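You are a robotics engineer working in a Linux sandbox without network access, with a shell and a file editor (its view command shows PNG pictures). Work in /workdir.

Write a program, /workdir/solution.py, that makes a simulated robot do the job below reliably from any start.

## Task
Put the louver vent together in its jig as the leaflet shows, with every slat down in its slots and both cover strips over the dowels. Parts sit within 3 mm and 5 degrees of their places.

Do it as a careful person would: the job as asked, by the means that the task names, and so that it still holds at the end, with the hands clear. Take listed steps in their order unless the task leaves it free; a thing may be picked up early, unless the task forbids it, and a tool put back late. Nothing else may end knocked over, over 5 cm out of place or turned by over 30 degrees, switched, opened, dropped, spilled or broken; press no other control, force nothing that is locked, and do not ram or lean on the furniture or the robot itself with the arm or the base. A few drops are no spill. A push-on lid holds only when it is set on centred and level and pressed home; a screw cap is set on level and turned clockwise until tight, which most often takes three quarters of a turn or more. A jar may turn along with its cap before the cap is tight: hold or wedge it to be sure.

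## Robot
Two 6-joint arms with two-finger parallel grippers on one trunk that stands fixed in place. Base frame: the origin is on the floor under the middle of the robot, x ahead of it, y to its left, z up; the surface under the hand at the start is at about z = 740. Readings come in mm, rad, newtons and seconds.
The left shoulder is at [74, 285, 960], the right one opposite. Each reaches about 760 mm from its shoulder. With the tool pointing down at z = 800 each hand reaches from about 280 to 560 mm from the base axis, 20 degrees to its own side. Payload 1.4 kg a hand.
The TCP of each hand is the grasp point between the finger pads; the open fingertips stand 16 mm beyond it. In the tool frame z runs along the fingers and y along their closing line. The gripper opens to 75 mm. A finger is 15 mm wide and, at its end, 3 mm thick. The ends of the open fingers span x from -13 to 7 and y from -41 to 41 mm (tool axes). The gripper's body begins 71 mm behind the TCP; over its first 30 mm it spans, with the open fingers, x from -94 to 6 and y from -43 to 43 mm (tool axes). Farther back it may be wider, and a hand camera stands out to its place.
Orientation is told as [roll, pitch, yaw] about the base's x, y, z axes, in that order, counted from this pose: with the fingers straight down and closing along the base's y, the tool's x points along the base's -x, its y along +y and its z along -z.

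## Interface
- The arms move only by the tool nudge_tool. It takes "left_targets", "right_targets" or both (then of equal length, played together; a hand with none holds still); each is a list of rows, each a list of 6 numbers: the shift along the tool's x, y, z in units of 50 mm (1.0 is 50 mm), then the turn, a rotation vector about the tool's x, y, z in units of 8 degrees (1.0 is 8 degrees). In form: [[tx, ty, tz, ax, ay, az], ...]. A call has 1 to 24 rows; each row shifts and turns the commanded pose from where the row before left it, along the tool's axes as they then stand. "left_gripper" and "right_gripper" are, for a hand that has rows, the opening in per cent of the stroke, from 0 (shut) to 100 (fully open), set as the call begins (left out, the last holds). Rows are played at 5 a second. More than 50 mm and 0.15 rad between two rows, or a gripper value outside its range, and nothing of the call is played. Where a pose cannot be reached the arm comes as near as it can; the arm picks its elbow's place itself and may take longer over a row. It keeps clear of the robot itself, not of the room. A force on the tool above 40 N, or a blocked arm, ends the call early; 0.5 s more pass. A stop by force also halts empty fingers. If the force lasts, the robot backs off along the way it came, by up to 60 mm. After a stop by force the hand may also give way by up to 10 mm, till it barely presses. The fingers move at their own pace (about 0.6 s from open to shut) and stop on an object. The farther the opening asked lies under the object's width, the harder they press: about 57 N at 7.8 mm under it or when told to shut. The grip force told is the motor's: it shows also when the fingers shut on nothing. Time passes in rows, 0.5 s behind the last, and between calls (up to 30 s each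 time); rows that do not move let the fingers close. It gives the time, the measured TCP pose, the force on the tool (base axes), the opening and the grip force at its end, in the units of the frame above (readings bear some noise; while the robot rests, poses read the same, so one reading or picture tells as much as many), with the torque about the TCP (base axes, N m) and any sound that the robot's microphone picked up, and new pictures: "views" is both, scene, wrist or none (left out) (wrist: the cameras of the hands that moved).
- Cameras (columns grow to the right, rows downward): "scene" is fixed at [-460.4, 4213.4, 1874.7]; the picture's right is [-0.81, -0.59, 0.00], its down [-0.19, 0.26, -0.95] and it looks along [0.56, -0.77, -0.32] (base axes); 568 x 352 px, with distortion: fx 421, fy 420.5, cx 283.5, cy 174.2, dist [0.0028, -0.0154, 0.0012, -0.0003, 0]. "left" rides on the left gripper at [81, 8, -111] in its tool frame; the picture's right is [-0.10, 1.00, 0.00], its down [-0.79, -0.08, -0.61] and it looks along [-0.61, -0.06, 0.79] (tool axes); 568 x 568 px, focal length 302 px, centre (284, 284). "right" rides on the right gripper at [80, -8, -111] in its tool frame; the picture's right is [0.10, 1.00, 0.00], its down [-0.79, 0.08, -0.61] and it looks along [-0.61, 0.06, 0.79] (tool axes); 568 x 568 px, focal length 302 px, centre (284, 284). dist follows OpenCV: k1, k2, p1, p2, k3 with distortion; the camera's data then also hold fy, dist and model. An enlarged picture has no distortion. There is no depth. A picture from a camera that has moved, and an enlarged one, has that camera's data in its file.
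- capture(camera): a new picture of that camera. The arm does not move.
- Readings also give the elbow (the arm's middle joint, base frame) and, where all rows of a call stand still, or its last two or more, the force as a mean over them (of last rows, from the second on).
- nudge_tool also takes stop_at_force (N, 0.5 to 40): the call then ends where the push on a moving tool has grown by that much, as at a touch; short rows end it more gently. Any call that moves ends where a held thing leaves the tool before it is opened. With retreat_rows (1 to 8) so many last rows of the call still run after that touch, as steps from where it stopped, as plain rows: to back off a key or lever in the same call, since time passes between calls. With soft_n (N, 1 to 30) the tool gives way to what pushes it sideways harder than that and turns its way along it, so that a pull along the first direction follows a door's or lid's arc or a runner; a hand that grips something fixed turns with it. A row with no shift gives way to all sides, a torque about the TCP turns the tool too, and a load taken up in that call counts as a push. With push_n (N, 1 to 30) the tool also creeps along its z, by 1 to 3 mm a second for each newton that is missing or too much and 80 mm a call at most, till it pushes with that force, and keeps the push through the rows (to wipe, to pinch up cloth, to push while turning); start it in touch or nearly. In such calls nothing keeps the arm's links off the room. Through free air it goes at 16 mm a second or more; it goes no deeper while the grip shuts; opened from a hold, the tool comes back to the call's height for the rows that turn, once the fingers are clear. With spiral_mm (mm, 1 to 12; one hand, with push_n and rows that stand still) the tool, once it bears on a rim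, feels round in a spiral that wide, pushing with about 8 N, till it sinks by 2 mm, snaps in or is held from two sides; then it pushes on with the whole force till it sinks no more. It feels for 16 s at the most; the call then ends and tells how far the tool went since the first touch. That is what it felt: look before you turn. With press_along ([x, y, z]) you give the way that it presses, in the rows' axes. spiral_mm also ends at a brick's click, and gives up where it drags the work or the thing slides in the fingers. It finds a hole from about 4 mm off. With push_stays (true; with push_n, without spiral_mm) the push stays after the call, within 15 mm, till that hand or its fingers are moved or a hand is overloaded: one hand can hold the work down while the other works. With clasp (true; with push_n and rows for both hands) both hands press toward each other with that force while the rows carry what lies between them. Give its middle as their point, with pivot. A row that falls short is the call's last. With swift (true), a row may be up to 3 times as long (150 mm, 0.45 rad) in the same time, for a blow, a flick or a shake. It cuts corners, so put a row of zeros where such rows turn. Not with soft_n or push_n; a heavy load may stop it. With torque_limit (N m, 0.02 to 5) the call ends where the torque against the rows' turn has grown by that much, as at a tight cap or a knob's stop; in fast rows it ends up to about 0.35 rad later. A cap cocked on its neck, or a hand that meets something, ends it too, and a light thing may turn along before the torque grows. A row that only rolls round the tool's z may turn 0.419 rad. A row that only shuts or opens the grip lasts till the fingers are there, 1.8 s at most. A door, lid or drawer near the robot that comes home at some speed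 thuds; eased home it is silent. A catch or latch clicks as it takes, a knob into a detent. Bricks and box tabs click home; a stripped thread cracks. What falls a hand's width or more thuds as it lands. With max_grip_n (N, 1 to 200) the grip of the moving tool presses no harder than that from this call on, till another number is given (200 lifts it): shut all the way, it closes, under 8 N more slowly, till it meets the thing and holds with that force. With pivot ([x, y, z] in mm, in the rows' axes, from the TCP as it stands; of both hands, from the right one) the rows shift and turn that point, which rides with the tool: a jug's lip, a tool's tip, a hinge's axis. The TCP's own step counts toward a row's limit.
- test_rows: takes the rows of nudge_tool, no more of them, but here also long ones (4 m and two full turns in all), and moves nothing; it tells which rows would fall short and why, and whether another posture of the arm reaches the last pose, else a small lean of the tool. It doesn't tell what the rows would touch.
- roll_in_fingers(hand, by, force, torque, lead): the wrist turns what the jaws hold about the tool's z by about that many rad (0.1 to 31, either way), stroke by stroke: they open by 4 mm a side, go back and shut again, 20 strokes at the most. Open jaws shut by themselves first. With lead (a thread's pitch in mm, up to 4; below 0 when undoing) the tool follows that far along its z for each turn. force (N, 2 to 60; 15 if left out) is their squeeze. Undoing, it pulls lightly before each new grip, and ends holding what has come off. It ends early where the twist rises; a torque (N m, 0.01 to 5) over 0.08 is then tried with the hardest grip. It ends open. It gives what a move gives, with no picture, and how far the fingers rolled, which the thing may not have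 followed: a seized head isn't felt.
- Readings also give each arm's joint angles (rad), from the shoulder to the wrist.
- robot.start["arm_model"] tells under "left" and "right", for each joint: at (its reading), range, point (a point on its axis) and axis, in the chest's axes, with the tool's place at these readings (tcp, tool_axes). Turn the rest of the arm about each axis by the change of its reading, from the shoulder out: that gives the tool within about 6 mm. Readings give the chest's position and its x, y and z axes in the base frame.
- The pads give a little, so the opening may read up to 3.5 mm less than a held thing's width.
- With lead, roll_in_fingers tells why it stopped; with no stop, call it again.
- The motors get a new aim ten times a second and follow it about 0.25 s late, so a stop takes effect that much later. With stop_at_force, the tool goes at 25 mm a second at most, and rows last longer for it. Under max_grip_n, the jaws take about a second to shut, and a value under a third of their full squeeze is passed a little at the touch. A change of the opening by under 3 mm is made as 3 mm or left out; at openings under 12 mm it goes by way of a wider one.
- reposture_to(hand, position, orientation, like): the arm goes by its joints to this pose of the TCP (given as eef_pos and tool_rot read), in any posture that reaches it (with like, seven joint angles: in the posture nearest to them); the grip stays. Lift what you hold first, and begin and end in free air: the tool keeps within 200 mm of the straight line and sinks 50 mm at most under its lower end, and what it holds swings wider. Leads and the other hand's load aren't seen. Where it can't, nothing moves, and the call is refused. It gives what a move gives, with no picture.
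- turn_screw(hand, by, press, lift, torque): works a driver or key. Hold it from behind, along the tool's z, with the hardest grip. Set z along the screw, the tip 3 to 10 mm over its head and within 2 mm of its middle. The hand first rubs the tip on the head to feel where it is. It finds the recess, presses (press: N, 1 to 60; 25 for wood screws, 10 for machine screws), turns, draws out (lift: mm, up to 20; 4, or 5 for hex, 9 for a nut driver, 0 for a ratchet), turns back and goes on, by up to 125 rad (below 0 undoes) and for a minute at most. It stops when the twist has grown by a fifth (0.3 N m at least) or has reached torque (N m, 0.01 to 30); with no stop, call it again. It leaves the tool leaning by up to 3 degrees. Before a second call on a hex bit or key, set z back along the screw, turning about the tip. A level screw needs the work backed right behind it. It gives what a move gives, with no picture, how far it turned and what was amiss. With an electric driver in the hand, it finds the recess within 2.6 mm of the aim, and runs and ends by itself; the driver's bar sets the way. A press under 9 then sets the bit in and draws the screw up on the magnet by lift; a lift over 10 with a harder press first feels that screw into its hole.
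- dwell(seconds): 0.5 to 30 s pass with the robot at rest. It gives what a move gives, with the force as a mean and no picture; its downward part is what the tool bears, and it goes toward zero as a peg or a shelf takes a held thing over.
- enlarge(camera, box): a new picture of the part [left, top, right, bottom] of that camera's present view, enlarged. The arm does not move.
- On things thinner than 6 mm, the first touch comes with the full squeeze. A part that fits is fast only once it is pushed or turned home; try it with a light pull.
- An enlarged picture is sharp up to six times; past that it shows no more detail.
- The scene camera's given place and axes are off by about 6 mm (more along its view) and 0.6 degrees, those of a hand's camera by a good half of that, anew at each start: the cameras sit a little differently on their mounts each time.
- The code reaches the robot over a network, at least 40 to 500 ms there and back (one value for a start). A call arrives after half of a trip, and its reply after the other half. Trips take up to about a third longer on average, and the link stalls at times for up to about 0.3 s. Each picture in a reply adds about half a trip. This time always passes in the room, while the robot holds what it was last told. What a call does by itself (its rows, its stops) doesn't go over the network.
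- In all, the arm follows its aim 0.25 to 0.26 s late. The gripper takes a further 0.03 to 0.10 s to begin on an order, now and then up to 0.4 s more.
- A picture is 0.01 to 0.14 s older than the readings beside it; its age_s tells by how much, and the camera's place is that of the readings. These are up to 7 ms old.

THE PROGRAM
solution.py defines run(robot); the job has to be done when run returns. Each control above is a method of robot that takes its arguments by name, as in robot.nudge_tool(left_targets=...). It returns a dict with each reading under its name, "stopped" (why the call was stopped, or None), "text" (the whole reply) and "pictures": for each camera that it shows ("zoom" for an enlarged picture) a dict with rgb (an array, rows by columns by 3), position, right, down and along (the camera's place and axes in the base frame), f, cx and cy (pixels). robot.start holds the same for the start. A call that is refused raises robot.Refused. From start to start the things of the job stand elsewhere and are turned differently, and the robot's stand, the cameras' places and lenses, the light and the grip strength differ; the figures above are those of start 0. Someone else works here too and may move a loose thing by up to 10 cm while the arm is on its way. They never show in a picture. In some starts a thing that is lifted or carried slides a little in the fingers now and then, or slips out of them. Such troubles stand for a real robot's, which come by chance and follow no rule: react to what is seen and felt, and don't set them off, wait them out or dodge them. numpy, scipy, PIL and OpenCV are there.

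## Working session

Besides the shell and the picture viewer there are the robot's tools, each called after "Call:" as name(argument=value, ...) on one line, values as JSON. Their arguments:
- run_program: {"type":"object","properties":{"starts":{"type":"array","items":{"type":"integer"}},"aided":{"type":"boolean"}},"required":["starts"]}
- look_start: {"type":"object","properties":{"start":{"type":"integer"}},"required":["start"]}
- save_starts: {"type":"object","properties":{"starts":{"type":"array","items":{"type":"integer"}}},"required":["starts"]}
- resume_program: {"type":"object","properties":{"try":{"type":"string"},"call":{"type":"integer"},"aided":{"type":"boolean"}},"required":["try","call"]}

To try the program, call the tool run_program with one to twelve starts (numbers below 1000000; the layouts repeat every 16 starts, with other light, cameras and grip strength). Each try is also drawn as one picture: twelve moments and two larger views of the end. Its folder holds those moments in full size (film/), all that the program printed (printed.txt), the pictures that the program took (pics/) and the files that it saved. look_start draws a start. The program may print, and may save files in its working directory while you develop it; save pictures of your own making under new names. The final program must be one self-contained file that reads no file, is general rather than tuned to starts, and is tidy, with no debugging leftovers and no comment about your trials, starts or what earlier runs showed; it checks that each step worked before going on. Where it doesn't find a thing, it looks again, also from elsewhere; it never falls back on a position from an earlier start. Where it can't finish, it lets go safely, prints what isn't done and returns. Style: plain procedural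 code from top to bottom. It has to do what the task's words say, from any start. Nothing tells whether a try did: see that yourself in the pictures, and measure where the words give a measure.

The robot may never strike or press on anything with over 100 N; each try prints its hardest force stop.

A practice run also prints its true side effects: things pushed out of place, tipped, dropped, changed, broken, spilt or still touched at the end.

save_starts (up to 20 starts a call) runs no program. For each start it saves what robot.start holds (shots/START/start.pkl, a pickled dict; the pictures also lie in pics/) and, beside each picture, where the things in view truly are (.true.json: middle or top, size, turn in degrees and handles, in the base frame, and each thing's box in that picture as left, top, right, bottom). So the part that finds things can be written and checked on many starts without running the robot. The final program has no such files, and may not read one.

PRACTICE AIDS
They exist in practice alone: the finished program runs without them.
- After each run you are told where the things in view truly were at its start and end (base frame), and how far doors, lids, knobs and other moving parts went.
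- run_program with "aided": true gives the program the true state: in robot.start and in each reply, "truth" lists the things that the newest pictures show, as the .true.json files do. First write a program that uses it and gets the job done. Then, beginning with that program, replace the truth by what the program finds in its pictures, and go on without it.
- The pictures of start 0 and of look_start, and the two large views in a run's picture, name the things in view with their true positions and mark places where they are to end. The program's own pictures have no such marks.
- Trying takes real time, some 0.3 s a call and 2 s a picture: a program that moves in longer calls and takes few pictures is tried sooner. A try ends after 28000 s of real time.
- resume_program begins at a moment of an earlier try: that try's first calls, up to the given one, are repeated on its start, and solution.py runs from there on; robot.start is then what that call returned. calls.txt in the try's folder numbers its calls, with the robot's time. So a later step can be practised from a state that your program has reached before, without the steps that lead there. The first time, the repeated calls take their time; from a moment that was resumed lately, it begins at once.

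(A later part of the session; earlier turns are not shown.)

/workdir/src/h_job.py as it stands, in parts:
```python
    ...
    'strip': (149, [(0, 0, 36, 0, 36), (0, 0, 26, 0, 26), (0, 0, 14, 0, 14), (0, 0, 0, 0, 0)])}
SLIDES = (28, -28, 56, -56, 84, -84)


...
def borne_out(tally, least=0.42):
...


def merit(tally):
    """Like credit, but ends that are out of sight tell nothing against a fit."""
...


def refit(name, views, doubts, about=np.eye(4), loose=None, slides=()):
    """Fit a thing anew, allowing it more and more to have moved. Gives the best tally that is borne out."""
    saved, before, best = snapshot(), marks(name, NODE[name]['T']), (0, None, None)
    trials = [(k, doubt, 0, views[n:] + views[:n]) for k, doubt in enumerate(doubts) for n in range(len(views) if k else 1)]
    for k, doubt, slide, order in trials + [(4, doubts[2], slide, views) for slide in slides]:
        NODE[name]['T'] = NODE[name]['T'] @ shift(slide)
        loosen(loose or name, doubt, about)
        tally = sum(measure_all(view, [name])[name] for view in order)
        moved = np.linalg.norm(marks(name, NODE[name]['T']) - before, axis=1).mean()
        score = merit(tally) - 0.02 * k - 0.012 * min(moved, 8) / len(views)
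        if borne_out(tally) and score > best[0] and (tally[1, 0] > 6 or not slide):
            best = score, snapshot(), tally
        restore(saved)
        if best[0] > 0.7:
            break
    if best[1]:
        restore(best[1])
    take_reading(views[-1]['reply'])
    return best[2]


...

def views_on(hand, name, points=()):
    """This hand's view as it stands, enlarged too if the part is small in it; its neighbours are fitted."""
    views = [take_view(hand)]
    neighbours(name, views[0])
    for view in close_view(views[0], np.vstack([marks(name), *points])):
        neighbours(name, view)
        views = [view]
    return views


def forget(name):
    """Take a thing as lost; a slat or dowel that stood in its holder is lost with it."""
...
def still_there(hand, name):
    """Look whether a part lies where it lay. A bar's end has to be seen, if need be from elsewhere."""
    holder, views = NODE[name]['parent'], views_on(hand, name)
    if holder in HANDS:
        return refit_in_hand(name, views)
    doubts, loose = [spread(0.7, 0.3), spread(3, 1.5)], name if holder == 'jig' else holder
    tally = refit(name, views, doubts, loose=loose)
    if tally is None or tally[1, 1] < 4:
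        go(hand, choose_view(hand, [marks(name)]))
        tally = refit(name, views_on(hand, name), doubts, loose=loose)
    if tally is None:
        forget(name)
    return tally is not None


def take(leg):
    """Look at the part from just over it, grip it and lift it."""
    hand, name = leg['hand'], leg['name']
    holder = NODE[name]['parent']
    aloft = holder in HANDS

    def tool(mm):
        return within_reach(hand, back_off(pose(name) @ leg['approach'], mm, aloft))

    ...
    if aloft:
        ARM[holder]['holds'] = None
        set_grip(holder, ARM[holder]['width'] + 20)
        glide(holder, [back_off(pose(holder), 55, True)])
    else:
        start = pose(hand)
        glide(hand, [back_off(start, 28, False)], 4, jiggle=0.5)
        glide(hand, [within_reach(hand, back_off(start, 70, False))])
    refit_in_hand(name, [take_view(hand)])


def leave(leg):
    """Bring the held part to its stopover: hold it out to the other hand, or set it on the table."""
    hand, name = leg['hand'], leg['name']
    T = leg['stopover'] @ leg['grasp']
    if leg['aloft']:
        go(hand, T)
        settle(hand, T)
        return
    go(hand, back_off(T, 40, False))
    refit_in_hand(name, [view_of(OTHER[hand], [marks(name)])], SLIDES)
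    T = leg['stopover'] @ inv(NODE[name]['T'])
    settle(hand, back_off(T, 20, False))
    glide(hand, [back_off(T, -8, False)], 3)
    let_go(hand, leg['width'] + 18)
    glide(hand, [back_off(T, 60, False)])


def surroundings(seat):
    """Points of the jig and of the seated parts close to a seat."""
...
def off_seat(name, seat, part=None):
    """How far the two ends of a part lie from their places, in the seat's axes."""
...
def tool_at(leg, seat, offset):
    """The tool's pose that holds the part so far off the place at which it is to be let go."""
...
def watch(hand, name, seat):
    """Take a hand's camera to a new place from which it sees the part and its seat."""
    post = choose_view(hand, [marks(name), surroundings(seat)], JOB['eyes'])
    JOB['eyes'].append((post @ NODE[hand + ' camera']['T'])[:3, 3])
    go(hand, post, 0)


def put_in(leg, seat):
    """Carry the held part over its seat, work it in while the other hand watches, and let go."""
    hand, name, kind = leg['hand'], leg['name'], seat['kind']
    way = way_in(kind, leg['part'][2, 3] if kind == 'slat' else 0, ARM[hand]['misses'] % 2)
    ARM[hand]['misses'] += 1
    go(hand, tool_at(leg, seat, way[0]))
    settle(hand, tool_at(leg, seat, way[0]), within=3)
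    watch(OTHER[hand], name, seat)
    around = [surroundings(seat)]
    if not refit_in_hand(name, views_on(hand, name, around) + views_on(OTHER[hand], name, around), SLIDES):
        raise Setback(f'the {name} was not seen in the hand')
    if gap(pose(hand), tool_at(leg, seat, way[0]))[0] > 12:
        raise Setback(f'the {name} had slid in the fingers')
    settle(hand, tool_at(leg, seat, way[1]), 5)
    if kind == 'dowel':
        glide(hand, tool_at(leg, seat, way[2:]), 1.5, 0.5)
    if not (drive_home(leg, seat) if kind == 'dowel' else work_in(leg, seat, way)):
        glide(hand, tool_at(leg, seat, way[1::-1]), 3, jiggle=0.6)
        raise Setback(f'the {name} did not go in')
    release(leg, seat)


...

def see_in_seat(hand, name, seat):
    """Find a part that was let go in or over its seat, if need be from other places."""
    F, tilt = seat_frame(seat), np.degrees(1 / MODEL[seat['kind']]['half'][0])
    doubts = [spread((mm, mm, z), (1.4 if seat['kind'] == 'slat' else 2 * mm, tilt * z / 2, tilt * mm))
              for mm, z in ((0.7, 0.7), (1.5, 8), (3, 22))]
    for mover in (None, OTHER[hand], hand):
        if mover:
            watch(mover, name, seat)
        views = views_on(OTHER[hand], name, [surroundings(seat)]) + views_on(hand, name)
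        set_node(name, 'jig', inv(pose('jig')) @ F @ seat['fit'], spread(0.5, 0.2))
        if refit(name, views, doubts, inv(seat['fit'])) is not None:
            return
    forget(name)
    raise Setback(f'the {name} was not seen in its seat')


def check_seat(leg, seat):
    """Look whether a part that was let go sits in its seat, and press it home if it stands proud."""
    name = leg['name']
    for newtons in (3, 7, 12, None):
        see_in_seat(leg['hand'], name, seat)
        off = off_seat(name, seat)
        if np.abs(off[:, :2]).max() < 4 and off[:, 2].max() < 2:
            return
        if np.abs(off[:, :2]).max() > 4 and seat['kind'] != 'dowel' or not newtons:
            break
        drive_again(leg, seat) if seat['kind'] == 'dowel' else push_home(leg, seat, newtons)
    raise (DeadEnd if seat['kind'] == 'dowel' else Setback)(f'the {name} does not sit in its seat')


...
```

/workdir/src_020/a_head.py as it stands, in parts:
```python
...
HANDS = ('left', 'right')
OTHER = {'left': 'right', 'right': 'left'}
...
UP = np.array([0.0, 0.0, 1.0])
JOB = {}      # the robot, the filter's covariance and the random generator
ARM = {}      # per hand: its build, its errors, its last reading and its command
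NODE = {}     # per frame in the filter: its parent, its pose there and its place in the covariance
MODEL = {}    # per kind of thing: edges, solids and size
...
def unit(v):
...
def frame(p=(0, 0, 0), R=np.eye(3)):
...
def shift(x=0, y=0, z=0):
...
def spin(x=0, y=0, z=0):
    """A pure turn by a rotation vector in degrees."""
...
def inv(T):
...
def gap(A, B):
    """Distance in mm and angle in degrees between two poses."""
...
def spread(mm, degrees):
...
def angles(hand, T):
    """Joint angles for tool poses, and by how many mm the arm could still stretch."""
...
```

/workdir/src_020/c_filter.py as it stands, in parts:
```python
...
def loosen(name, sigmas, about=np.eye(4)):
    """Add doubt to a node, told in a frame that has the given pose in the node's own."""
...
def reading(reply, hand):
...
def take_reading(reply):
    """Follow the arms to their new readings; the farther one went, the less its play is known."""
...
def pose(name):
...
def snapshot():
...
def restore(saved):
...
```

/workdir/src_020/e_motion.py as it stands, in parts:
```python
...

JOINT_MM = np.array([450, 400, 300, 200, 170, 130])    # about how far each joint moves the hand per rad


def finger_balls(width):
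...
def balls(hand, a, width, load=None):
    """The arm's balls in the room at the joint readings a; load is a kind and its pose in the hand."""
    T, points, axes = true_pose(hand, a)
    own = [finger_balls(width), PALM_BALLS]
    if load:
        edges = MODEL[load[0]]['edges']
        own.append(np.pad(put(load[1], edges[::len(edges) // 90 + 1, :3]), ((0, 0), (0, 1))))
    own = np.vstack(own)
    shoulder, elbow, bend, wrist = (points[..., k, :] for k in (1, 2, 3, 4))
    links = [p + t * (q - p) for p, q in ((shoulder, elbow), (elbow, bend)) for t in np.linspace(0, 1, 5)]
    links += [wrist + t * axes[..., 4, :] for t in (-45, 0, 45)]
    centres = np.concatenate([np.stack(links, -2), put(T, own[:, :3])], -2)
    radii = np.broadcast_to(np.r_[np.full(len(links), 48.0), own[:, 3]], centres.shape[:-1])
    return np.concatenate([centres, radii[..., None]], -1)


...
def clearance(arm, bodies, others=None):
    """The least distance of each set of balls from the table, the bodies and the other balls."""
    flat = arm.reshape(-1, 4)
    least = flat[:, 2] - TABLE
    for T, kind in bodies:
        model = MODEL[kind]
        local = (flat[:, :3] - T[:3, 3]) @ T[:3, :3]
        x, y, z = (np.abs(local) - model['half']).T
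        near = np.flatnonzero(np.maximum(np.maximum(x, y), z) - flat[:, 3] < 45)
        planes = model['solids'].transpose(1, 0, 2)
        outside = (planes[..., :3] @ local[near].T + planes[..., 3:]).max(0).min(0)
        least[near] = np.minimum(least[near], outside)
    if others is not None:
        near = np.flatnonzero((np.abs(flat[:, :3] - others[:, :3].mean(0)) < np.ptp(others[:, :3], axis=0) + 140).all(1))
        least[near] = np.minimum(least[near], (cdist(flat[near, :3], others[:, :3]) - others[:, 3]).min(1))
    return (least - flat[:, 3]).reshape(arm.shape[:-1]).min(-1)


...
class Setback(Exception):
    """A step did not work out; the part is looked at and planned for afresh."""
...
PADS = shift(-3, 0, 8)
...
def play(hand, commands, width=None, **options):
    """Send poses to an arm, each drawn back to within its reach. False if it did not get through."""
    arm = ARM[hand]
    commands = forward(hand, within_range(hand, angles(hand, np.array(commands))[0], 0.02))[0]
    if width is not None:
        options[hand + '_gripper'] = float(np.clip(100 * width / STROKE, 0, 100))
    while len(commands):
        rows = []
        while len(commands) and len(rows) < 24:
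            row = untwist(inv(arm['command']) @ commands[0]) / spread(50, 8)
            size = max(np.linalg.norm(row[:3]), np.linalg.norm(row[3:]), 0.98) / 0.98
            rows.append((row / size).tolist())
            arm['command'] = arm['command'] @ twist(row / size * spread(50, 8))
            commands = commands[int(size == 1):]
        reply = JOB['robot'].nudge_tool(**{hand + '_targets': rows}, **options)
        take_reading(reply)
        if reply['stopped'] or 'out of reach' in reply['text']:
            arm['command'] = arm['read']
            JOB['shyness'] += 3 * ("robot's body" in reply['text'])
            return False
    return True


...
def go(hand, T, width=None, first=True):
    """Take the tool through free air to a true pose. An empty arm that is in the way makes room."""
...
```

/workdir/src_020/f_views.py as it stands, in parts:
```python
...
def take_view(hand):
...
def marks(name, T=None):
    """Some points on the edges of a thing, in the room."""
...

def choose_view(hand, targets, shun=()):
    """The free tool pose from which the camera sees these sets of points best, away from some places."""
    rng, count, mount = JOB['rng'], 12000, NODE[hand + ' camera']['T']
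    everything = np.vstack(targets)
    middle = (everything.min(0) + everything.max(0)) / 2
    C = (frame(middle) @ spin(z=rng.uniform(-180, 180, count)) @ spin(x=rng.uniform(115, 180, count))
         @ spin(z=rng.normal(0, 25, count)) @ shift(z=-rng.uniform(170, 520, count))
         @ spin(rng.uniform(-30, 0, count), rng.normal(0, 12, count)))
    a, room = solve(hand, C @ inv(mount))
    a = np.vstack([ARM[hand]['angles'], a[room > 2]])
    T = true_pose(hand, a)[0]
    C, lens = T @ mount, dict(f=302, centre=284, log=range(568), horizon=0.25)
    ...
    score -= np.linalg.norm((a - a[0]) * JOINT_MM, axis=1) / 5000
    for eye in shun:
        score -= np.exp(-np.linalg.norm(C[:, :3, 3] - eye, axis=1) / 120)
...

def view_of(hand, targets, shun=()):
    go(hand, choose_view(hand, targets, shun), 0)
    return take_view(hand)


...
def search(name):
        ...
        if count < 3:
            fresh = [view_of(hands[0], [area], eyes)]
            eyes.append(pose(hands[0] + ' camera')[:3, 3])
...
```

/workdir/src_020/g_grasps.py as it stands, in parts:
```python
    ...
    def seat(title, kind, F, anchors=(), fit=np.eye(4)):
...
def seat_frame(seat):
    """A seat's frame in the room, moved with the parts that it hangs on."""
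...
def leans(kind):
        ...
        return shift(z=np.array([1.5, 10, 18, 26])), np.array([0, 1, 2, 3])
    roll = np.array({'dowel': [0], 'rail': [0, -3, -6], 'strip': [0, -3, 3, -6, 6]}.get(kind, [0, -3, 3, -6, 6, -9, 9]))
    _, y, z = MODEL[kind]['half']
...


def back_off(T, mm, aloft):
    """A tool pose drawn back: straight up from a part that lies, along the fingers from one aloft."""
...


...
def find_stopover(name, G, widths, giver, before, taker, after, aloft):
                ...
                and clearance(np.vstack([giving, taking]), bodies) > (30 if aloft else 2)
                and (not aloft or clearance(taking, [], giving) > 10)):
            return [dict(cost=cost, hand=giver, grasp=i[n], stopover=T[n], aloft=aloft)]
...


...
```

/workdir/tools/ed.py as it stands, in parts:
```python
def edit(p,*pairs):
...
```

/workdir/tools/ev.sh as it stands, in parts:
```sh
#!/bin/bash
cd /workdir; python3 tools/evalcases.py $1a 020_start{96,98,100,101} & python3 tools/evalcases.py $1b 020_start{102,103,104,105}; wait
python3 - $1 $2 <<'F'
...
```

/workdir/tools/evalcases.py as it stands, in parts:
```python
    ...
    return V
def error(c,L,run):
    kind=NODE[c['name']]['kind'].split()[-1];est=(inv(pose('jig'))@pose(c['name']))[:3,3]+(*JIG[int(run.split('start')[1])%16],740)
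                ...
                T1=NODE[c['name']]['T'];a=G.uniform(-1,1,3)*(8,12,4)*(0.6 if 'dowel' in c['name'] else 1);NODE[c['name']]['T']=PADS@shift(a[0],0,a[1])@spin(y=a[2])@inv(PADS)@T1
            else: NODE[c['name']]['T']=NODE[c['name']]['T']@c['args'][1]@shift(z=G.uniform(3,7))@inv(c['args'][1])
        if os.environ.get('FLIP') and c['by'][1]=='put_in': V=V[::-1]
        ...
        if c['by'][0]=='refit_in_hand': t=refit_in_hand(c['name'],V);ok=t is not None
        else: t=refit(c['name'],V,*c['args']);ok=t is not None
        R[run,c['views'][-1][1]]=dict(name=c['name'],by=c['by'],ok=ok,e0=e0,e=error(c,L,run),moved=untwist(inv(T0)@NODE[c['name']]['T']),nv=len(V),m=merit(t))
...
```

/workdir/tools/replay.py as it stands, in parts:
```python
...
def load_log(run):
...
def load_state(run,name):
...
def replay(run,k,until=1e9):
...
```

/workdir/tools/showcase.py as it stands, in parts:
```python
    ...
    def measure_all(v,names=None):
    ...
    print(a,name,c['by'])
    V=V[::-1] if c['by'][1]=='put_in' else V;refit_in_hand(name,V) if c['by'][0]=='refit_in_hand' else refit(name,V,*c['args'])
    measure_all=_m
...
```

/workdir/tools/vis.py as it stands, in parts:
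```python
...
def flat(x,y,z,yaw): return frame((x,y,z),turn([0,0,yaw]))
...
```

```bash
cd /workdir && grep -n "^\[\(19[0-9]\|2[0-9][0-9]\)\]" runs/020_start100/trace.txt | cut -c1-200 | head -60; python3 tools/showcase.py 4 380 100:217 100:534 2>&1 | cut -c1-110 | head -0
```

```text
67:[193]   refit rail 1 True v [48, 50] moved [-0.6  0.9 -0.6 -0.2  0.1 -0.1] tally [54, 65, 21, 32] [53, 62, 3, 3]
68:[193]   off [-0.6  1.1 -0.4 -0.6  0.7 -0.7] F 
69:[193] SEAT 3 right rail t=369 cpu=24
70:[194] LEG rail 2 right cost 11.7 tip [-46.8   0.    1.9] z [0.71, 0.0, -0.71] open 66 askew 33 lift 0.0 rel 54
71:[198]   refit rail 2 True v [52] moved [ 0.3  0.3 -0.9  0.2 -0.1 -0.2] tally [70, 90, 10, 18]
72:[200]   settle r 2 [ 0.2 -0.9 -1.1 -0.  -0.1 -0. ]
73:[202]   grip r 0 -> 37.7 51.2N
74:[206]   refit rail 2 False v [53] moved [0. 0. 0. 0. 0. 0.] tally [21, 56, 0, 0]
75:[207] LEG rail 2 right cost 0.0 tip [-46.8   0.    1.9] z [0.71, 0.0, -0.71] lift 0.0 rel 54
76:[211]   settle r 2 [ 0.3 -1.4  0.6  0.1  0.  -0.3]
77:[217]   refit rail 2 True v [54, 56] moved [  5.2   0.4 -23.    2.6   5.1   0. ] tally [45, 61, 0, 0] [52, 80, 12, 24]
78:[217] SETBACK in put_in : the rail 2 had slid in the fingers
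79:[218] LEG rail 2 right cost 1.0 tip [-54.    0.6  20.3] z [0.77, -0.03, -0.64] lift 0.0 rel 53
80:[220]   settle r 1 [ 2.6 -0.6 -0.1  0.2  0.4  0. ]
81:[226]   refit rail 2 True v [58, 59] moved [-0.6  0.5  0.2  0.2  0.2  0. ] tally [38, 60, 0, 0] [48, 75, 10, 18]
82:[228]   settle r 2 [-0.5  0.3  1.1 -0.  -0.3 -0.1]
83:[230]   off [-0.3 -1.  13.4 -0.3  0.5 13. ] F [0.1, -0.6, -1.9]
84:[232]   off [-0.1 -0.3 -0.9 -0.1  0.6 -0.5] F [-0.5, -0.1, 0.3]
85:[235]   refit rail 2 True v [60] moved [-0.6 -0.1  0.1  0.   0.5 -0. ] tally [31, 50, 12, 14]
86:[235]   off [ 0.3  0.3  0.2  0.3  1.9 -0.7] F [0.8, 0.6, -0.5]
87:[236]   grip r 53 -> 53.2 0.0N
88:[242]   refit rail 2 True v [61, 63] moved [ 0.3  1.1 -0.4  1.1 -0.1 -0.2] tally [42, 68, 19, 22] [62, 71, 4, 6]
89:[242]   off [ 0.3  1.4 -0.6  0.3  0.6 -0.2] F 
90:[242] SEAT 4 far left dowel t=459 cpu=29
91:[243] LEG dowel 4 left cost 12.9 tip [17.6  0.  -5.6] z [-0.5, 0.0, -0.87] open 30 askew 0 lift 0.0 rel 26
92:[243]   park ['right']
93:[249]   refit dowel 4 True v [65] moved [-0.  0. -0. -0. -0. -0.] tally [13, 14, 5, 5]
94:[252]   settle l 3 [ 0.5 -0.9 -0.1 -0.1 -0.2 -0. ]
95:[254]   grip l 0 -> 8.5 56.0N
96:[258]   refit dowel 4 True v [66] moved [-0.6  0.   0.5 -0.   0.2  0.2] tally [17, 20, 5, 6]
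97:[259] LEG dowel 4 left cost 8.7 tip [18.2 -0.1 -6. ] z [-0.5, 0.0, -0.87] lift 0.0 rel 24
98:[262]   settle l 1 [ 1.3 -0.6  1.5  0.4  0.2  0. ]
99:[270]   refit dowel 4 True v [68, 70] moved [ 0.2 -0.1  0.7  0.   0.7 -0.2] tally [14, 20, 6, 6] [14, 18, 4, 4]
100:[274]   settle l 4 [-0.2  0.9 -0.5 -0.1 -0.2 -0.2]
101:[275]   off [-0.4  0.2 35.4 -0.5  0.3 35.4] F [0.1, 0.3, -0.6]
102:[276]   off [-0.7  0.7 33.5 -0.9  0.4 33.5] F [-0.3, 0.7, 3.9]
103:[277]   off [-0.4  0.2 34.  -0.7  0.1 34. ] F [-0.7, -0.9, 0.4]
104:[278]   off [-1.2  0.9 29.1 -0.6  0.7 29.1] F [0.0, 0.2, 7.6]
105:[279]   off [-0.2  0.3 31.7 -0.5  0.5 31.7] F [0.3, -0.9, 1.9]
106:[280]   off [-3.1  1.7 25.1 -2.4  1.3 25.1] F [-0.4, -0.8, 12.8]
107:[281]   off [-0.4  0.7 29.2 -0.6  0.7 29.2] F [1.0, -1.3, 0.0]
108:[282]   off [-3.8  2.9 12.5 -2.5  1.6 12.5] F [0.9, -1.8, 14.9]
109:[283]   off [-0.1  0.4 17.5 -0.3  0.1 17.5] F [-0.1, 0.2, 1.3]
110:[285]   off [-5.9  4.  -6.8 -4.1  2.  -6.8] F [2.9, -2.1, 15.7]
111:[286]   off [-0.2  0.3 -0.7 -0.5  0.3 -0.7] F [0.3, 0.5, -0.6]
112:[287]   grip l 24 -> 24.5 0.0N
113:[294]   refit dowel 4 True v [72, 74] moved [-0.4  0.1  0.2  0.  -0.4 -0.2] tally [8, 10, 0, 5] [9, 10, 4, 5]
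114:[294]   off [-0.   0.3 -0.4 -0.4  0.  -0.4] F 
115:[294] SEAT 5 near left dowel t=598 cpu=32
116:[295] LEG dowel 1 right cost 13.0 tip [17.8  0.   5.7] z [-0.71, 0.0, 0.71] open 30 askew 0 stop [413.2  32.  918.6] aloft True
```

View /workdir/view/a.jpg

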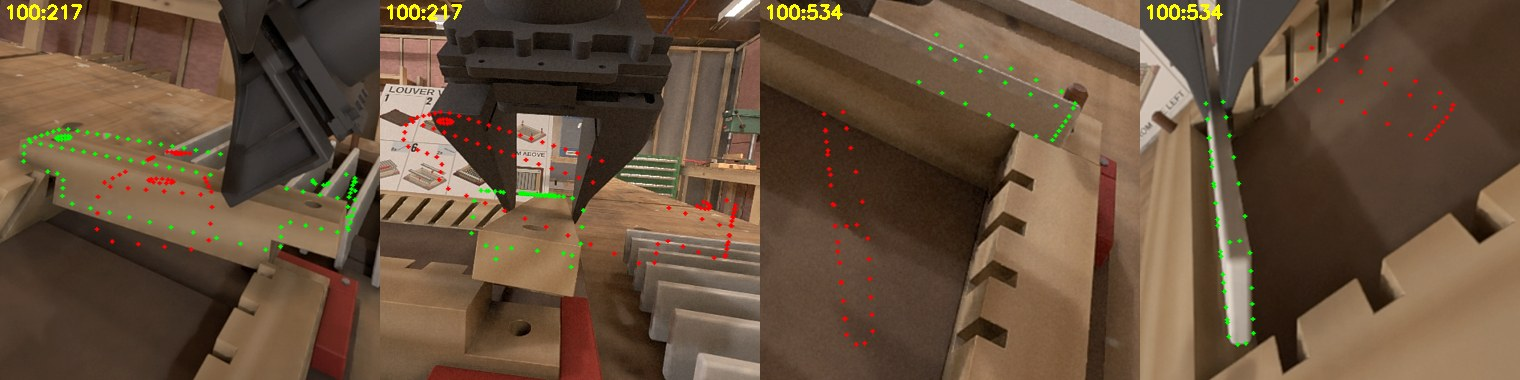

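```bash
cd /workdir && python3 - <<'E'
exec(open('/workdir/tools/ed.py').read())
edit('src/h_job.py',
("SLIDES = (28, -28, 56, -56, 84, -84)\n",""),
(("def refit(name","def views_on"),
'''def refit(name, views, trials, about=np.eye(4), loose=None):
    """Fit a thing anew from each start and doubt, both told in the frame about. Gives the best tally borne out."""
    saved, before, best = snapshot(), marks(name, NODE[name]['T']), (0, None, None)
    for k, (start, doubt) in enumerate(trials):
        for order in (views, views[::-1])[:len(views) if k else 1]:
            NODE[name]['T'] = NODE[name]['T'] @ about @ frame(start) @ inv(about)
            loosen(loose or name, doubt, about)
            tally = sum(measure_all(view, [name])[name] for view in order)
            moved = np.linalg.norm(marks(name, NODE[name]['T']) - before, axis=1).mean()
            score = merit(tally) - 0.02 * min(k, 4) - 0.012 * min(moved, 8) / len(views)
            if borne_out(tally) and score > best[0] and (tally[1, 0] > 6 or moved < 26):
                best = score, snapshot(), tally
            restore(saved)
        if best[0] > 0.7:
            break
    if best[1]:
        restore(best[1])
    take_reading(views[-1]['reply'])
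    return best[2]


def refit_in_hand(name, views):
    """A held part can slide on the pads, across them or along itself, and swing about them."""
    T = NODE[name]['T']
    trials = [((0, 0, 0), spread((mm, 0.1, mm), (0.2 + mm / 10, degrees, 0.2)))
              for mm, degrees in ((0.7, 0.7), (4, 4), (13, 11))]
    if NODE[name]['kind'] == 'dowel':
        trials = trials[:len(views) + 1]
    else:
        along, across = (axis * (1, 0, 1) for axis in (T[:3, 0], np.cross(T[:3, 0], (0, 1, 0))))
        trials += [(across * mm, spread((6, 0.3, 6), (1.5, 7, 0.2))) for mm in (16, -16)]
        trials += [(along * mm, trials[2][1]) for mm in (28, -28, 56, -56, 84, -84)]
    return refit(name, views, trials, inv(T) @ PADS)


'''),
(("        return refit_in_hand(name, views)\n","def take(leg)"),
'''        return refit_in_hand(name, views) is not None
    trials, loose = [((0, 0, 0), spread(0.7, 0.3)), ((0, 0, 0), spread(3, 1.5))], name if holder == 'jig' else holder
    tally = refit(name, views, trials, loose=loose)
    if tally is None or tally[1, 1] < 4:
        go(hand, choose_view(hand, [marks(name)], [pose(name)[:3, 0]], [pose(hand + ' camera')[:3, 3]]))
        tally = refit(name, views_on(hand, name), trials, loose=loose)
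    if tally is None:
        forget(name)
    return tally is not None


'''),
("refit_in_hand(name, [view_of(OTHER[hand], [marks(name)])], SLIDES)","refit_in_hand(name, [view_of(OTHER[hand], [marks(name)], [pose(name)[:3, 0], UP])])"),
("    post = choose_view(hand, [marks(name), surroundings(seat)], JOB['eyes'])","    post = choose_view(hand, [marks(name), surroundings(seat)], [pose(name)[:3, 0], seat_frame(seat)[:3, 2]], JOB['eyes'])"),
(("    watch(OTHER[hand], name, seat)\n    around","    if gap(pose(hand), tool_at(leg, seat, way[0]))[0] > 12"),
'''    for least in (0.6, 0.54, 0.3):
        watch(OTHER[hand], name, seat)
        around = [surroundings(seat)]
        if merit(refit_in_hand(name, views_on(OTHER[hand], name, around) + views_on(hand, name, around))) > least:
            break
    else:
        raise Setback(f'the {name} was not seen in the hand')
'''),
(("    doubts = [spread((mm, mm, z), (1.4","    for mover in"),
'''    trials = [((0, 0, z), spread((mm, mm, high), (1.4 if seat['kind'] == 'slat' else 2 * mm, tilt * high, tilt * mm)))
              for z, high, mm in ((-0.5, 0.7, 0.7), (4, 2.2, 0.8), (12, 4.5, 1.5), (26, 8, 3))]
'''),
("refit(name, views, doubts, inv(seat['fit']))","refit(name, views, trials, inv(seat['fit']))"))
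edit('src/f_views.py',
('''def choose_view(hand, targets, shun=()):
    """The free tool pose from which the camera sees these sets of points best, away from some places."""''',
'''def choose_view(hand, targets, axes, shun=()):
    """The free tool pose from which the camera best sees these sets of points, across the axes and away from some eyes."""'''),
("    for eye in shun:","    score += np.log(1.1 - (unit(C[:, :3, 3] - middle) @ np.transpose(axes)) ** 2).sum(1) / 2\n    for eye in shun:"),
("def view_of(hand, targets, shun=()):\n    go(hand, choose_view(hand, targets, shun), 0)","def view_of(hand, targets, axes, shun=()):\n    go(hand, choose_view(hand, targets, axes, shun), 0)"),
("view_of(hands[0], [area], eyes)","view_of(hands[0], [area], np.eye(3)[:2], eyes)"))
edit('tools/evalcases.py',("else: t=refit(c['name'],V,*c['args']);ok=t is not None","else: t=refit(c['name'],V,trials_of(c),*c['args'][1:3]);ok=t is not None"),
("def error(","""def trials_of(c):
    if c['by'][0]=='still_there': return [((0,0,0),d) for d in c['args'][0]]
    kind=NODE[c['name']]['kind'];tilt=np.degrees(1/MODEL[kind]['half'][0])
    return [((0, 0, z), spread((mm, mm, high), (1.4 if kind == 'slat' else 2 * mm, tilt * high, tilt * mm))) for z, high, mm in ((-0.5, 0.7, 0.7), (4, 2.2, 0.8), (12, 4.5, 1.5), (26, 8, 3))]
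def error("""),("shift(z=G.uniform(3,7))","shift(z=-G.uniform(4,16))"))
edit('tools/showcase.py',("refit(name,V,*c['args'])","refit(name,V,trials_of(c),*c['args'][1:3])"),("V=V[::-1] if c['by'][1]=='put_in' else V;refit_in_hand(name,V) if c['by'][0]=='refit_in_hand' else","refit_in_hand(name,V[::-1] if c['by'][1]=='put_in' else V) if c['by'][0]=='refit_in_hand' else"))
E
FLIP=1 tools/ev.sh n1 v | grep -v 'dowel . still_there'; FLIP=1 SLIDE=1 tools/ev.sh n1s v
```

```text
96 637 slat 7 take True before [-0.6 -2.7 -0.6] after [ 0.2 -1.3 14.8] 0.57
96 906 slat 1 still_there False before [ 0.7 -1.3  4.4] after [ 0.7 -1.3  4.4] 0
98 634 slat 6 see_in_seat True before [ 0.8 -1.6  1.5] after [ 1.8 -1.1  2.2] 0.66
100 507 slat 8 take True before [ 0.  -4.4 11.2] after [ 0.6  0.  11.7] 0.61
102 243 dowel 1 take False before [-0.4 -1.8  1.9] after [-0.4 -1.8  1.9] 0
102 651 slat 4 see_in_seat True before [-0.4 -1.   1.5] after [  8.7 -21.   29.2] 0.73
102 719 slat 6 work_in True before [-1.1 -0.8 -0.5] after [-2.6 -0.4 -0.3] 0.62
103 125 rail 1 still_there False before [nan nan nan] after [nan nan nan] 0
103 128 rail 1 still_there False before [nan nan nan] after [nan nan nan] 0
103 662 slat 6 take True before [ 0.3 -2.6  9.9] after [ 0.7 -0.3  8.8] 0.56
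104 251 dowel 4 take True before [-1.   5.7 -2.5] after [-1.4  5.  -2.9] 0.55
put_i dowel 27 f0 b0 0.6 m0.67 | put_i rail 14 f0 b0 0.6 m0.60 | put_i slat 58 f0 b0 0.8 m0.58 | put_i stile 15 f0 b0 0.6 m0.63 | put_i strip 16 f0 b0 0.7 m0.62 | see_i dowel 27 f0 b0 0.5 m0.59 | see_i rail 11 f0 b0 0.7 m0.71 | see_i slat 54 f0 b2 1.0 m0.61 | see_i stile 14 f0 b0 0.7 m0.70 | see_i strip 12 f0 b0 0.5 m0.69 | still dowel 73 f1 b4 1.8 m0.47 | still rail 21 f2 b0 1.0 m0.61 | still slat 90 f1 b0 1.3 m0.58 | still stile 21 f0 b0 0.6 m0.62 | still strip 18 f0 b0 0.8 m0.69 | take dowel 38 f1 b1 2.1 m0.49 | take rail 17 f0 b0 1.8 m0.51 | take slat 55 f0 b3 1.6 m0.53 | take stile 15 f0 b0 1.4 m0.55 | take strip 13 f0 b0 1.2 m0.56 | work_ rail 11 f0 b0 0.6 m0.63 | work_ slat 55 f0 b1 1.0 m0.56 | work_ stile 14 f0 b0 0.8 m0.66 | work_ strip 12 f0 b0 0.7 m0.60 | 
98 679 slat 5 see_in_seat True before [  0.8   8.6 -10.1] after [ 1.   4.2 -5.4] 0.64
98 849 slat 1 see_in_seat True before [ 0.9  7.5 -9. ] after [-0.  -1.9  2.5] 0.63
100 744 slat 4 see_in_seat True before [ 0.5  6.  -6.2] after [ 0.5  4.  -4.8] 0.53
102 816 slat 8 see_in_seat True before [ 0.7  5.9 -6.9] after [  0.7   7.9 -11.1] 0.63
103 613 slat 8 see_in_seat True before [ -0.5   9.3 -10.1] after [ -0.9   9.5 -11.1] 0.6
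103 650 slat 7 see_in_seat True before [  0.5   8.9 -10.2] after [  1.4   8.6 -11.8] 0.63
104 589 slat 4 see_in_seat True before [  0.4   8.2 -10. ] after [  0.4   8.5 -11.8] 0.63
105 502 slat 8 see_in_seat True before [ -0.4   8.1 -10. ] after [ -0.2   7.2 -10.9] 0.7
105 541 slat 7 see_in_seat True before [-1.4  4.1 -4.6] after [-2.8  0.1  0.6] 0.71
105 627 slat 5 see_in_seat True before [-1.4  7.6 -8.9] after [ -1.4   7.8 -11.5] 0.65
105 749 slat 2 see_in_seat True before [ 0.6  7.4 -9.4] after [  0.6   6.9 -10.7] 0.51
105 791 slat 1 see_in_seat True before [ -1.4   8.8 -10.6] after [ -1.3   8.4 -11.6] 0.62
put_i dowel 27 f0 b0 0.6 m0.68 | put_i rail 14 f0 b0 0.6 m0.60 | put_i slat 58 f0 b0 0.8 m0.59 | put_i stile 15 f0 b0 0.6 m0.64 | put_i strip 16 f0 b0 0.8 m0.63 | see_i dowel 27 f0 b0 0.6 m0.59 | see_i rail 11 f0 b0 0.7 m0.72 | see_i slat 54 f0 b12 1.1 m0.62 | see_i stile 14 f0 b0 0.7 m0.69 | see_i strip 12 f0 b0 0.6 m0.69 | 
```

```bash
cd /workdir && python3 tools/showcase.py 4 380 102:651 98:634 105:749 103:613 2>&1 | cut -c1-110 | head -16
```

```text
102:651 slat 4 ['see_in_seat', 'check_seat', 'fill']
    [16 16  0  0] [ 0.   -0.08 -1.77 -0.11 -0.02  0.  ]
    [25 37  0  0] [ 0.   -0.75 -1.82  2.24 -0.01  0.24]
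    [16 16  0  0] [ 0.   -0.06 -1.8  -0.07 -0.02  0.  ]
    [25 37  0  0] [ 0.   -0.76 -1.84  2.25 -0.01  0.25]
    [23 36  0  0] [-0.   -0.58  1.01  2.04 -0.6   0.23]
    [16 16  0  0] [ 0.03 -0.78 -1.82  2.2  -0.    0.19]
    [ 8 19  3  3] [-0.66 -0.85  8.78  0.14  0.17 -0.46]
    [23 34  0  0] [-0.77 -1.19  8.82  0.06  0.23  0.08]
    [27 32  0  0] [ 0.    1.61 21.6  -1.13  2.75  0.03]
    [29 52  5 11] [-0.34  1.49 20.21 -0.93  0.1   0.18]
    [42 51  6 18] [-0.11 -3.28 34.54 -1.26  0.06  0.43]
    [21 31  0  0] [-0.13 -2.45 34.43  1.16  0.06  0.17]
    [29 30  0  0] [ 0.    2.23 30.14 -1.43  1.01  0.12]
    [33 50 15 18] [ 9.14  2.55 34.12 -1.67 -0.01  0.24]
98:634 slat 6 ['see_in_seat', 'check_seat', 'fill']
```

View /workdir/view/a.jpg

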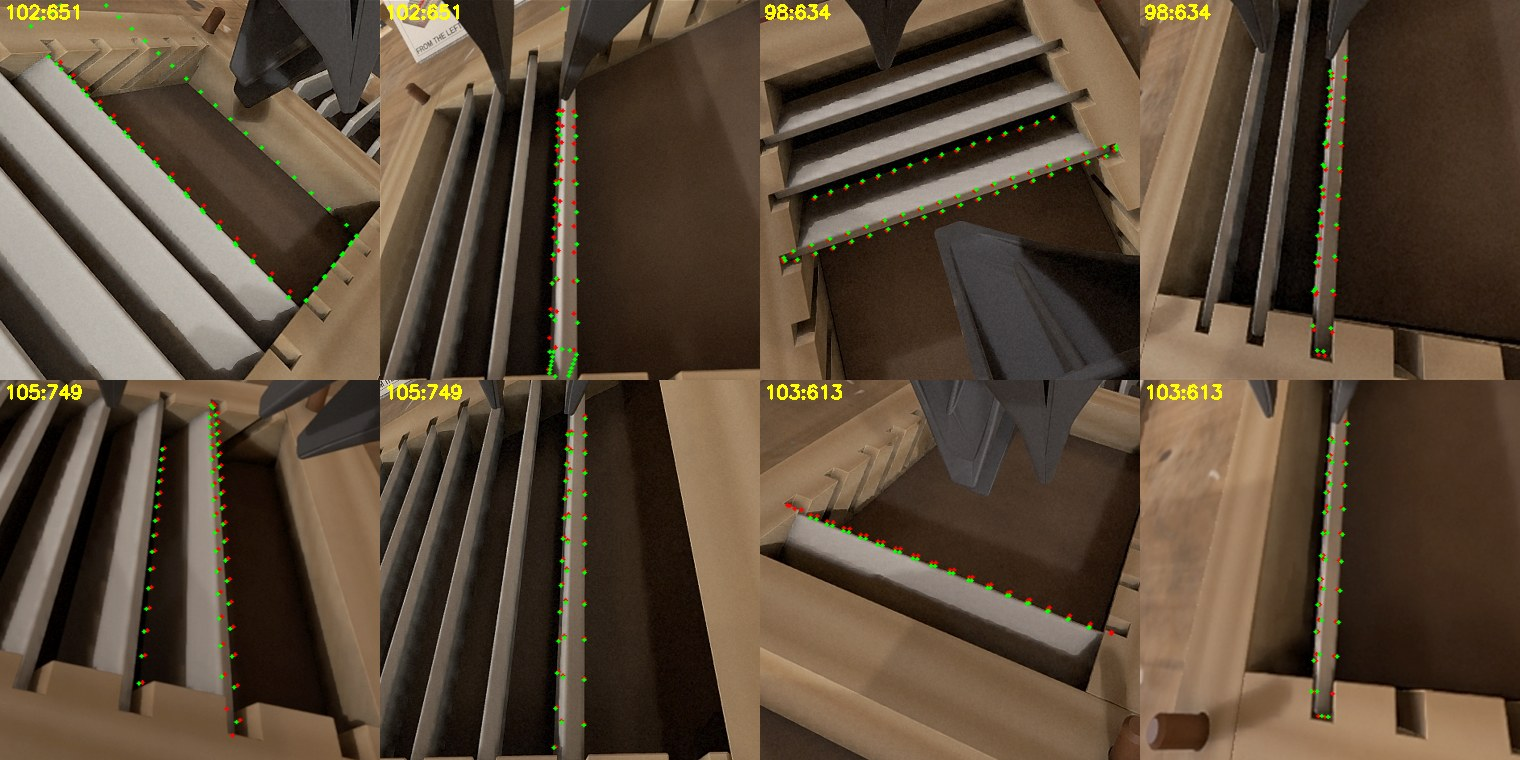

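```bash
cd /workdir && cat > /tmp/aa.py <<'E'
exec(open('/workdir/tools/dev.py').read());exec(open('/workdir/tools/replay.py').read())
for run in sorted(os.listdir('runs'))[-12:]:
    L=load_log(run);load_state(run,'state00');best=[]
    for i,(n,k,q) in enumerate(L):
        if 'left_eef_pos' not in q: continue
        hit='other arm' in q['text']
        B=[]
        for h in HANDS:
            for e in ('errors',): ARM[h][e]=np.zeros(12)
            NODE[h+' base']['T']=np.eye(4);NODE[h+' play']['T']=np.eye(4)
            B.append(balls(h,angles(h,reading(q,h))[0],q[h+'_width']))
        D=cdist(B[0][:,:3],B[1][:,:3])-B[0][:,3:]-B[1][:,3];big=[b[:,3]>40 for b in B]
        d=[D[np.ix_(big[0],big[1])].min(),min(D[np.ix_(big[0],~big[1])].min(),D[np.ix_(~big[0],big[1])].min()),D[np.ix_(~big[0],~big[1])].min()]
        if hit: print(run,i,np.round(d),np.unravel_index(D.argmin(),D.shape),[l for l in q['text'].split('\n') if 'other arm' in l][0][:110])
        else: best.append(d)
    print(run,'least without',np.min(best,0).round())
E
python3 /tmp/aa.py
```

```text
019_start1 least without [73. 44. 18.]
019_start14 least without [66. 40.  7.]
019_start3 least without [51.  3.  5.]
019_start5 least without [75. 48. 38.]
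020_start100 least without [53. 33.  6.]
020_start101 least without [99. 81. 40.]
020_start102 least without [52. 27.  0.]
020_start103 least without [71. 50. 24.]
020_start104 least without [67. 36. 29.]
020_start105 420 [73.  9. 70.] (np.int64(19), np.int64(12)) left hand out of reach, approached as far as the arm can: row 24 (row 24: the arm would meet the other arm; sh
020_start105 least without [50.  9. 22.]
020_start96 133 [45.  6. 55.] (np.int64(12), np.int64(78)) stopped in row 18 (left hand): the arm was blocked (arm near the other arm); the commanded pose is now the mea
020_start96 135 [45.  7. 56.] (np.int64(12), np.int64(78)) right hand out of reach, approached as far as the arm can: row 2 (row 2: the arm would meet the other arm; sho
020_start96 137 [46.  7. 56.] (np.int64(12), np.int64(78)) right hand out of reach, approached as far as the arm can: row 2 (row 2: the arm would meet the other arm; sho
020_start96 139 [46.  7. 56.] (np.int64(12), np.int64(78)) right hand out of reach, approached as far as the arm can: row 2 (row 2: the arm would meet the other arm; sho
020_start96 141 [46.  7. 56.] (np.int64(12), np.int64(78)) right hand out of reach, approached as far as the arm can: row 1 (row 1: the arm would meet the other arm; sho
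020_start96 143 [45.  4. 53.] (np.int64(12), np.int64(78)) right hand out of reach, approached as far as the arm can: row 2 (row 2: the arm would meet the other arm; sho
020_start96 145 [46.  8. 57.] (np.int64(12), np.int64(86)) right hand out of reach, approached as far as the arm can: row 2 (row 2: the arm would meet the other arm; sho
020_start96 147 [46.  8. 58.] (np.int64(12), np.int64(86)) right hand out of reach, approached as far as the arm can: row 2 (row 2: the arm would meet the other arm; sho
020_start96 149 [46.  8. 58.] (np.int64(12), np.int64(86)) right hand out of reach, approached as far as the arm can: row 1 (row 1: the arm would meet the other arm; sho
020_start96 151 [46.  8. 58.] (np.int64(12), np.int64(86)) right hand out of reach, approached as far as the arm can: row 1 (row 1: the arm would meet the other arm; sho
020_start96 153 [47. 10. 61.] (np.int64(12), np.int64(86)) right hand out of reach, approached as far as the arm can: row 2 (row 2: the arm would meet the other arm; sho
020_start96 least without [41.  4. -5.]
020_start98 least without [ 11.  11. -14.]
```

```bash
cd /workdir && cat > /tmp/aa.py <<'E'
exec(open('/workdir/tools/dev.py').read());exec(open('/workdir/tools/replay.py').read())
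for run in ['020_start98','020_start96','020_start102']:
    L=load_log(run);load_state(run,'state17')
    for i,(n,k,q) in enumerate(L):
        if 'left_eef_pos' not in q: continue
        B=[balls(h,angles(h,reading(q,h))[0],q[h+'_width']) for h in HANDS]
        D=cdist(B[0][:,:3],B[1][:,:3])-B[0][:,3:]-B[1][:,3]
        if D.min()<5: print(run,i,n,D.min().round(),np.unravel_index(D.argmin(),D.shape),q['left_wrist_force'],q['right_wrist_force'])
E
python3 /tmp/aa.py | cut -c1-150; grep -n "^\[9[2-6][0-9]\]" runs/020_start98/trace.txt | cut -c1-190
```

```text
020_start98 158 nudge_tool 3.0 (np.int64(86), np.int64(94)) [-0.5, -1.0, -0.1] [-0.3, -0.3, -2.7]
020_start98 159 nudge_tool 3.0 (np.int64(86), np.int64(94)) [0.1, 0.3, 0.1] [-0.9, -0.3, -1.8]
020_start98 160 nudge_tool 2.0 (np.int64(86), np.int64(94)) [1.0, 0.9, -0.2] [0.3, 0.2, 0.1]
020_start98 942 nudge_tool -3.0 (np.int64(85), np.int64(86)) [0.5, 0.3, -0.6] [-0.6, 0.2, 1.0]
020_start98 943 nudge_tool -3.0 (np.int64(85), np.int64(86)) [0.2, 0.2, -1.1] [0.1, 0.1, 0.6]
020_start98 944 nudge_tool -3.0 (np.int64(85), np.int64(86)) [1.6, -0.6, 0.3] [-1.0, -0.3, 0.0]
378:[924]   refit strip 1 True v [222, 223] moved [12.7 -0.1 -0.3  0.1 -0.   0. ] tally [26, 31, 0, 0] [48, 96, 10, 20]
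379:[924] SETBACK in put_in : the strip 1 had slid in the fingers
380:[925] LEG strip 1 left cost 4.0 tip [-35.    0.1  -2.9] z [0.21, 0.01, -0.98] lift 0.0 rel 49
381:[927]   settle l 1 [ 0.8 -0.5  1.2  0.1  0.1 -0. ]
382:[934]   refit strip 1 False v [224, 226] moved [0. 0. 0. 0. 0. 0.] tally [26, 31, 0, 0] [30, 71, 1, 20]
383:[934] SETBACK in put_in : the strip 1 was not seen in the hand
384:[935] LEG strip 1 right cost 8.9 tip [-112.1    0.    -0.7] z [0.41, 0.0, -0.91] open 54 askew 0 lift 0.0 rel 50
385:[939]   refit strip 1 True v [228] moved [-11.9  -0.    2.9   0.1   1.3   0. ] tally [47, 65, 5, 16]
386:[941]   settle r 2 [0.1 0.2 1.2 0.1 0.2 0.1]
387:[943]   grip r 0 -> 33.0 51.1N
388:[944]   grip l 53 -> 53.2 0.0N
389:[947]   refit strip 1 True v [229] moved [-0.2  0.5 -2.5  0.   0.2  0. ] tally [47, 72, 4, 16]
390:[948] LEG strip 1 right cost 0.0 tip [-111.9   -0.4    1.5] z [0.41, -0.0, -0.91] lift 0.0 rel 49
391:[951]   settle r 2 [ 0.3 -1.3 -0.9 -0.  -0.   0.1]
392:[956]   refit strip 1 True v [230, 231] moved [20.8  0.  -1.2  0.4  1.   0.1] tally [59, 72, 9, 16] [64, 85, 13, 15]
393:[956] SETBACK in put_in : the strip 1 had slid in the fingers
394:[957] LEG strip 1 right cost 1.0 tip [-132.7   -0.3    0.3] z [0.43, -0.01, -0.9] lift 0.0 rel 49
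395:[966]   refit strip 1 True v [233, 234] moved [ 0.4 -0.1 -0.6 -0.3  0.1 -0. ] tally [56, 71, 10, 16] [70, 88, 16, 17]
396:[968]   off [-0.6  0.3 14.2 -0.6  0.7 14.1] F [-0.3, -0.3, -0.8]
397:[969]   off [ 0.7  1.3 -0.8  0.7  1.9 -0.3] F [0.1, -0.3, 1.1]
```

```bash
cd /workdir && python3 - <<'E'
exec(open('/workdir/tools/ed.py').read())
edit('src/e_motion.py',
("JOINT_MM = np.array([450, 400, 300, 200, 170, 130])    # about how far each joint moves the hand per rad\n",
 "JOINT_MM = np.array([450, 400, 300, 200, 170, 130])    # about how far each joint moves the hand per rad\nLINK = 48.0                                            # radius of the arm's links\n"),
("np.full(len(links), 48.0)","np.full(len(links), LINK)"),
('''    """The least distance of each set of balls from the table, the bodies and the other balls."""''',
 '''    """The least distance of each set of balls from the table, the bodies and the other arm's balls."""'''),
(("        near = np.flatnonzero((np.abs(flat[:, :3] - others","    return (least - flat"),
'''        near = np.flatnonzero((np.abs(flat[:, :3] - others[:, :3].mean(0)) < np.ptp(others[:, :3], axis=0) + 160).all(1))
        wary = np.where((flat[near, 3:] == LINK) | (others[:, 3] == LINK), 20 + JOB['shyness'], 3)
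        least[near] = np.minimum(least[near], (cdist(flat[near, :3], others[:, :3]) - others[:, 3] - wary).min(1))
'''),
('''3 * ("robot's body" in reply['text'])''','''3 * any(part in reply['text'] for part in ("robot's body", 'other arm'))'''))
edit('src/g_grasps.py',
(("    roll = np.array({'dowel': [0], 'rail'","def back_off"),
'''    roll = np.array({'dowel': [0], 'rail': [0, -3, -6]}.get(kind, [0, -3, 3, -6, 6, -9, 9] + [-12, 12] * (kind == 'strip')))
    _, y, z = MODEL[kind]['half']
    lift = y * np.abs(np.sin(np.radians(roll))) + np.interp(np.abs(roll), (6, 9, 12), (0, 6.3, 8.5)) * (kind == 'strip')
    return shift(z=lift - z) @ spin(x=roll) @ shift(z=z), np.abs(roll) / 2.5 + (np.abs(roll) > 6) * (kind == 'strip')


'''),
("clearance(taking, [], giving) > 10","clearance(taking, [], giving) > 8"))
edit('src/h_job.py',
("leg['part'][2, 3] if kind == 'slat' else 0","leg['part'][2, 3] if kind in ('slat', 'strip') else 0"),
("    refit_in_hand(name, [take_view(hand)])\n","    if NODE[name]['kind'] not in ('slat', 'dowel'):\n        refit_in_hand(name, [take_view(hand)])\n"),
(("def see_in_seat","    for mover in"),
'''def sits(name, seat):
    off = off_seat(name, seat)
    return np.abs(off[:, :2]).max() < 4 and off[:, 2].max() < 2


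def see_in_seat(hand, name, seat):
    """Find a part that was let go in or over its seat. If it is not seen or seems amiss, look from elsewhere."""
    F, tilt = seat_frame(seat), np.degrees(1 / MODEL[seat['kind']]['half'][0])
    trials = [((0, 0, z), spread((mm, mm, high), (1.4 if seat['kind'] == 'slat' else 2 * mm, tilt * high, tilt * mm)))
              for z, high, mm in ((-0.5, 0.7, 0.7), (4, 2.2, 0.8), (12, 4.5, 1.5), (26, 8, 3))]
'''),
("inv(seat['fit'])) is not None:","inv(seat['fit'])) is not None and (mover or sits(name, seat)):"),
('''        off = off_seat(name, seat)
        if np.abs(off[:, :2]).max() < 4 and off[:, 2].max() < 2:
            return
        if np.abs(off[:, :2]).max() > 4 and''','''        if sits(name, seat):
            return
        if np.abs(off_seat(name, seat)[:, :2]).max() > 4 and'''))
E
cat tools/plans.py; python3 tools/plans.py 020_start100 019_start3 2>&1 | cut -c1-150 | grep -i "strip\|rail"
```

```text
exec(open('/workdir/tools/dev.py').read());exec(open('/workdir/tools/replay.py').read())
def tell(leg):
    G=leg['grasp'];k=NODE[leg['name']]['kind'];z=G[:3,2]
    p=np.degrees(np.arctan2(-G[0,0] ,-G[0,2])) if k=='dowel' else np.degrees(np.arcsin(G[0,2]))
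    o=f"{leg['hand'][0].upper()}{leg['cost']:.0f}"
    if k!='dowel': o+=f"({put(G,[(0,0,16)])[0,0]:.0f},{p:.0f})"
    if 'approach' in leg and k not in('dowel',):
        e=min(gap(leg['approach'],S@G)[1] for S in symmetries(k))
        if e>1:o+=f'~{e:.0f}'
    if 'stopover' not in leg and k not in('dowel',):
        e=leg['part'][2,3]
        if e>1.6 or (k!='slat' and e>.1):o+=f'^{e:.0f}'
    return o+('' if 'stopover' not in leg else 'air' if leg['aloft'] else 'tab')
for s in sys.argv[1:]:
    _,seats=load_state(s,'state00');done=[];out=[];t=time.time()
    for seat in seats:
        legs=[];spare=[n for n in things() if NODE[n]['kind']==seat['kind'] and n not in done]
        for n in sorted({spare[0],spare[-1]}):
            try: legs.append(plan_leg(n,seat))
            except Setback: pass
        if not legs: out.append('NONE');n=spare[0]
        else: leg=min(legs,key=lambda l:l['cost']);n=leg['name'];out.append(tell(leg))
        done.append(n);seat['name']=n;set_node(n,'jig',seat['frame']@seat['fit'],np.zeros(6))
    print(s,pose('jig')[:2,3].round(),' '.join(out),round(time.time()-t))
```

```bash
cd /workdir && (python3 tools/plans.py 020_start100 019_start3 020_start96 & python3 tools/plans.py 020_start98 020_start104 020_start105; wait) 2>&1 | cut -c1-330
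```

```text
020_start100 [516. 125.] L5(-1,35)^3 L0(-1,12) R13(-31,35)air R11(-16,45)~33 L14 R11air R19 R1 L1(-23,24) R1(-12,24) R0(-1,24) R0(-12,12) R0(-1,12) R0(-1,12) R0(-1,12) R6(-1,12)^26 L7(-23,35)^9 L1(-23,12) 8
019_start3 [518.  61.] L7(-23,45)^3 L0(-1,12) R14(-47,45)air R0(-1,12) R17air R11air R11 R0 R0(-1,24) R0(-12,12) R0(-1,12) R0(-1,12) R0(-1,12) R0(-12,0) R0(-1,12) R6(-1,0)^26 L9(-45,35)^12 L2(-23,35) 8
020_start96 [454. 118.] L1(-1,24) L0(-1,0) R13(-16,35)air R6(-1,24)~30 R12air R11air R7 R0 R0(-12,12) R0(-1,12) R0(-1,12) R0(-1,0) R0(-1,0) R0(-12,0) R0(-12,0) R6(-1,12)^26 L2(-23,24) L1(-23,24) 10
020_start98 [452.  79.] L1(-23,24) L11(45,12)tab R17(-0,45)~16air R0(-1,0) R13air R11air R5 R0 R0(-1,12) R0(-1,12) R0(-1,0) R0(-1,0) R0(-1,0) R0(-12,0) R0(-1,12) R6(-1,12)^26 L2(-1,-12) L1(-1,12) 10
020_start104 [355.  77.] L0(-1,0) L0(-1,12) L11(-16,45)~33 R2(-0,45) R13air R6 R1 R0 R0(-1,0) R0(-1,0) R0(-1,0) R0(-1,0) R0(-1,0) R0(-12,0) R1(-1,12) R8(-1,12)~8^26 L1(-1,12) L1(-1,12) 10
020_start105 [406.  30.] L0(-23,12) L0(-1,0) R2(-0,45) R4(-1,0)~23 R12air R4 R1 R0 R0(-1,0) R0(-1,0) R0(-1,0) R0(-1,0) R0(-1,0) R0(-12,0) R0(-1,12) R6(-1,12)^26 L1(-23,12) L1(-1,12) 8
```

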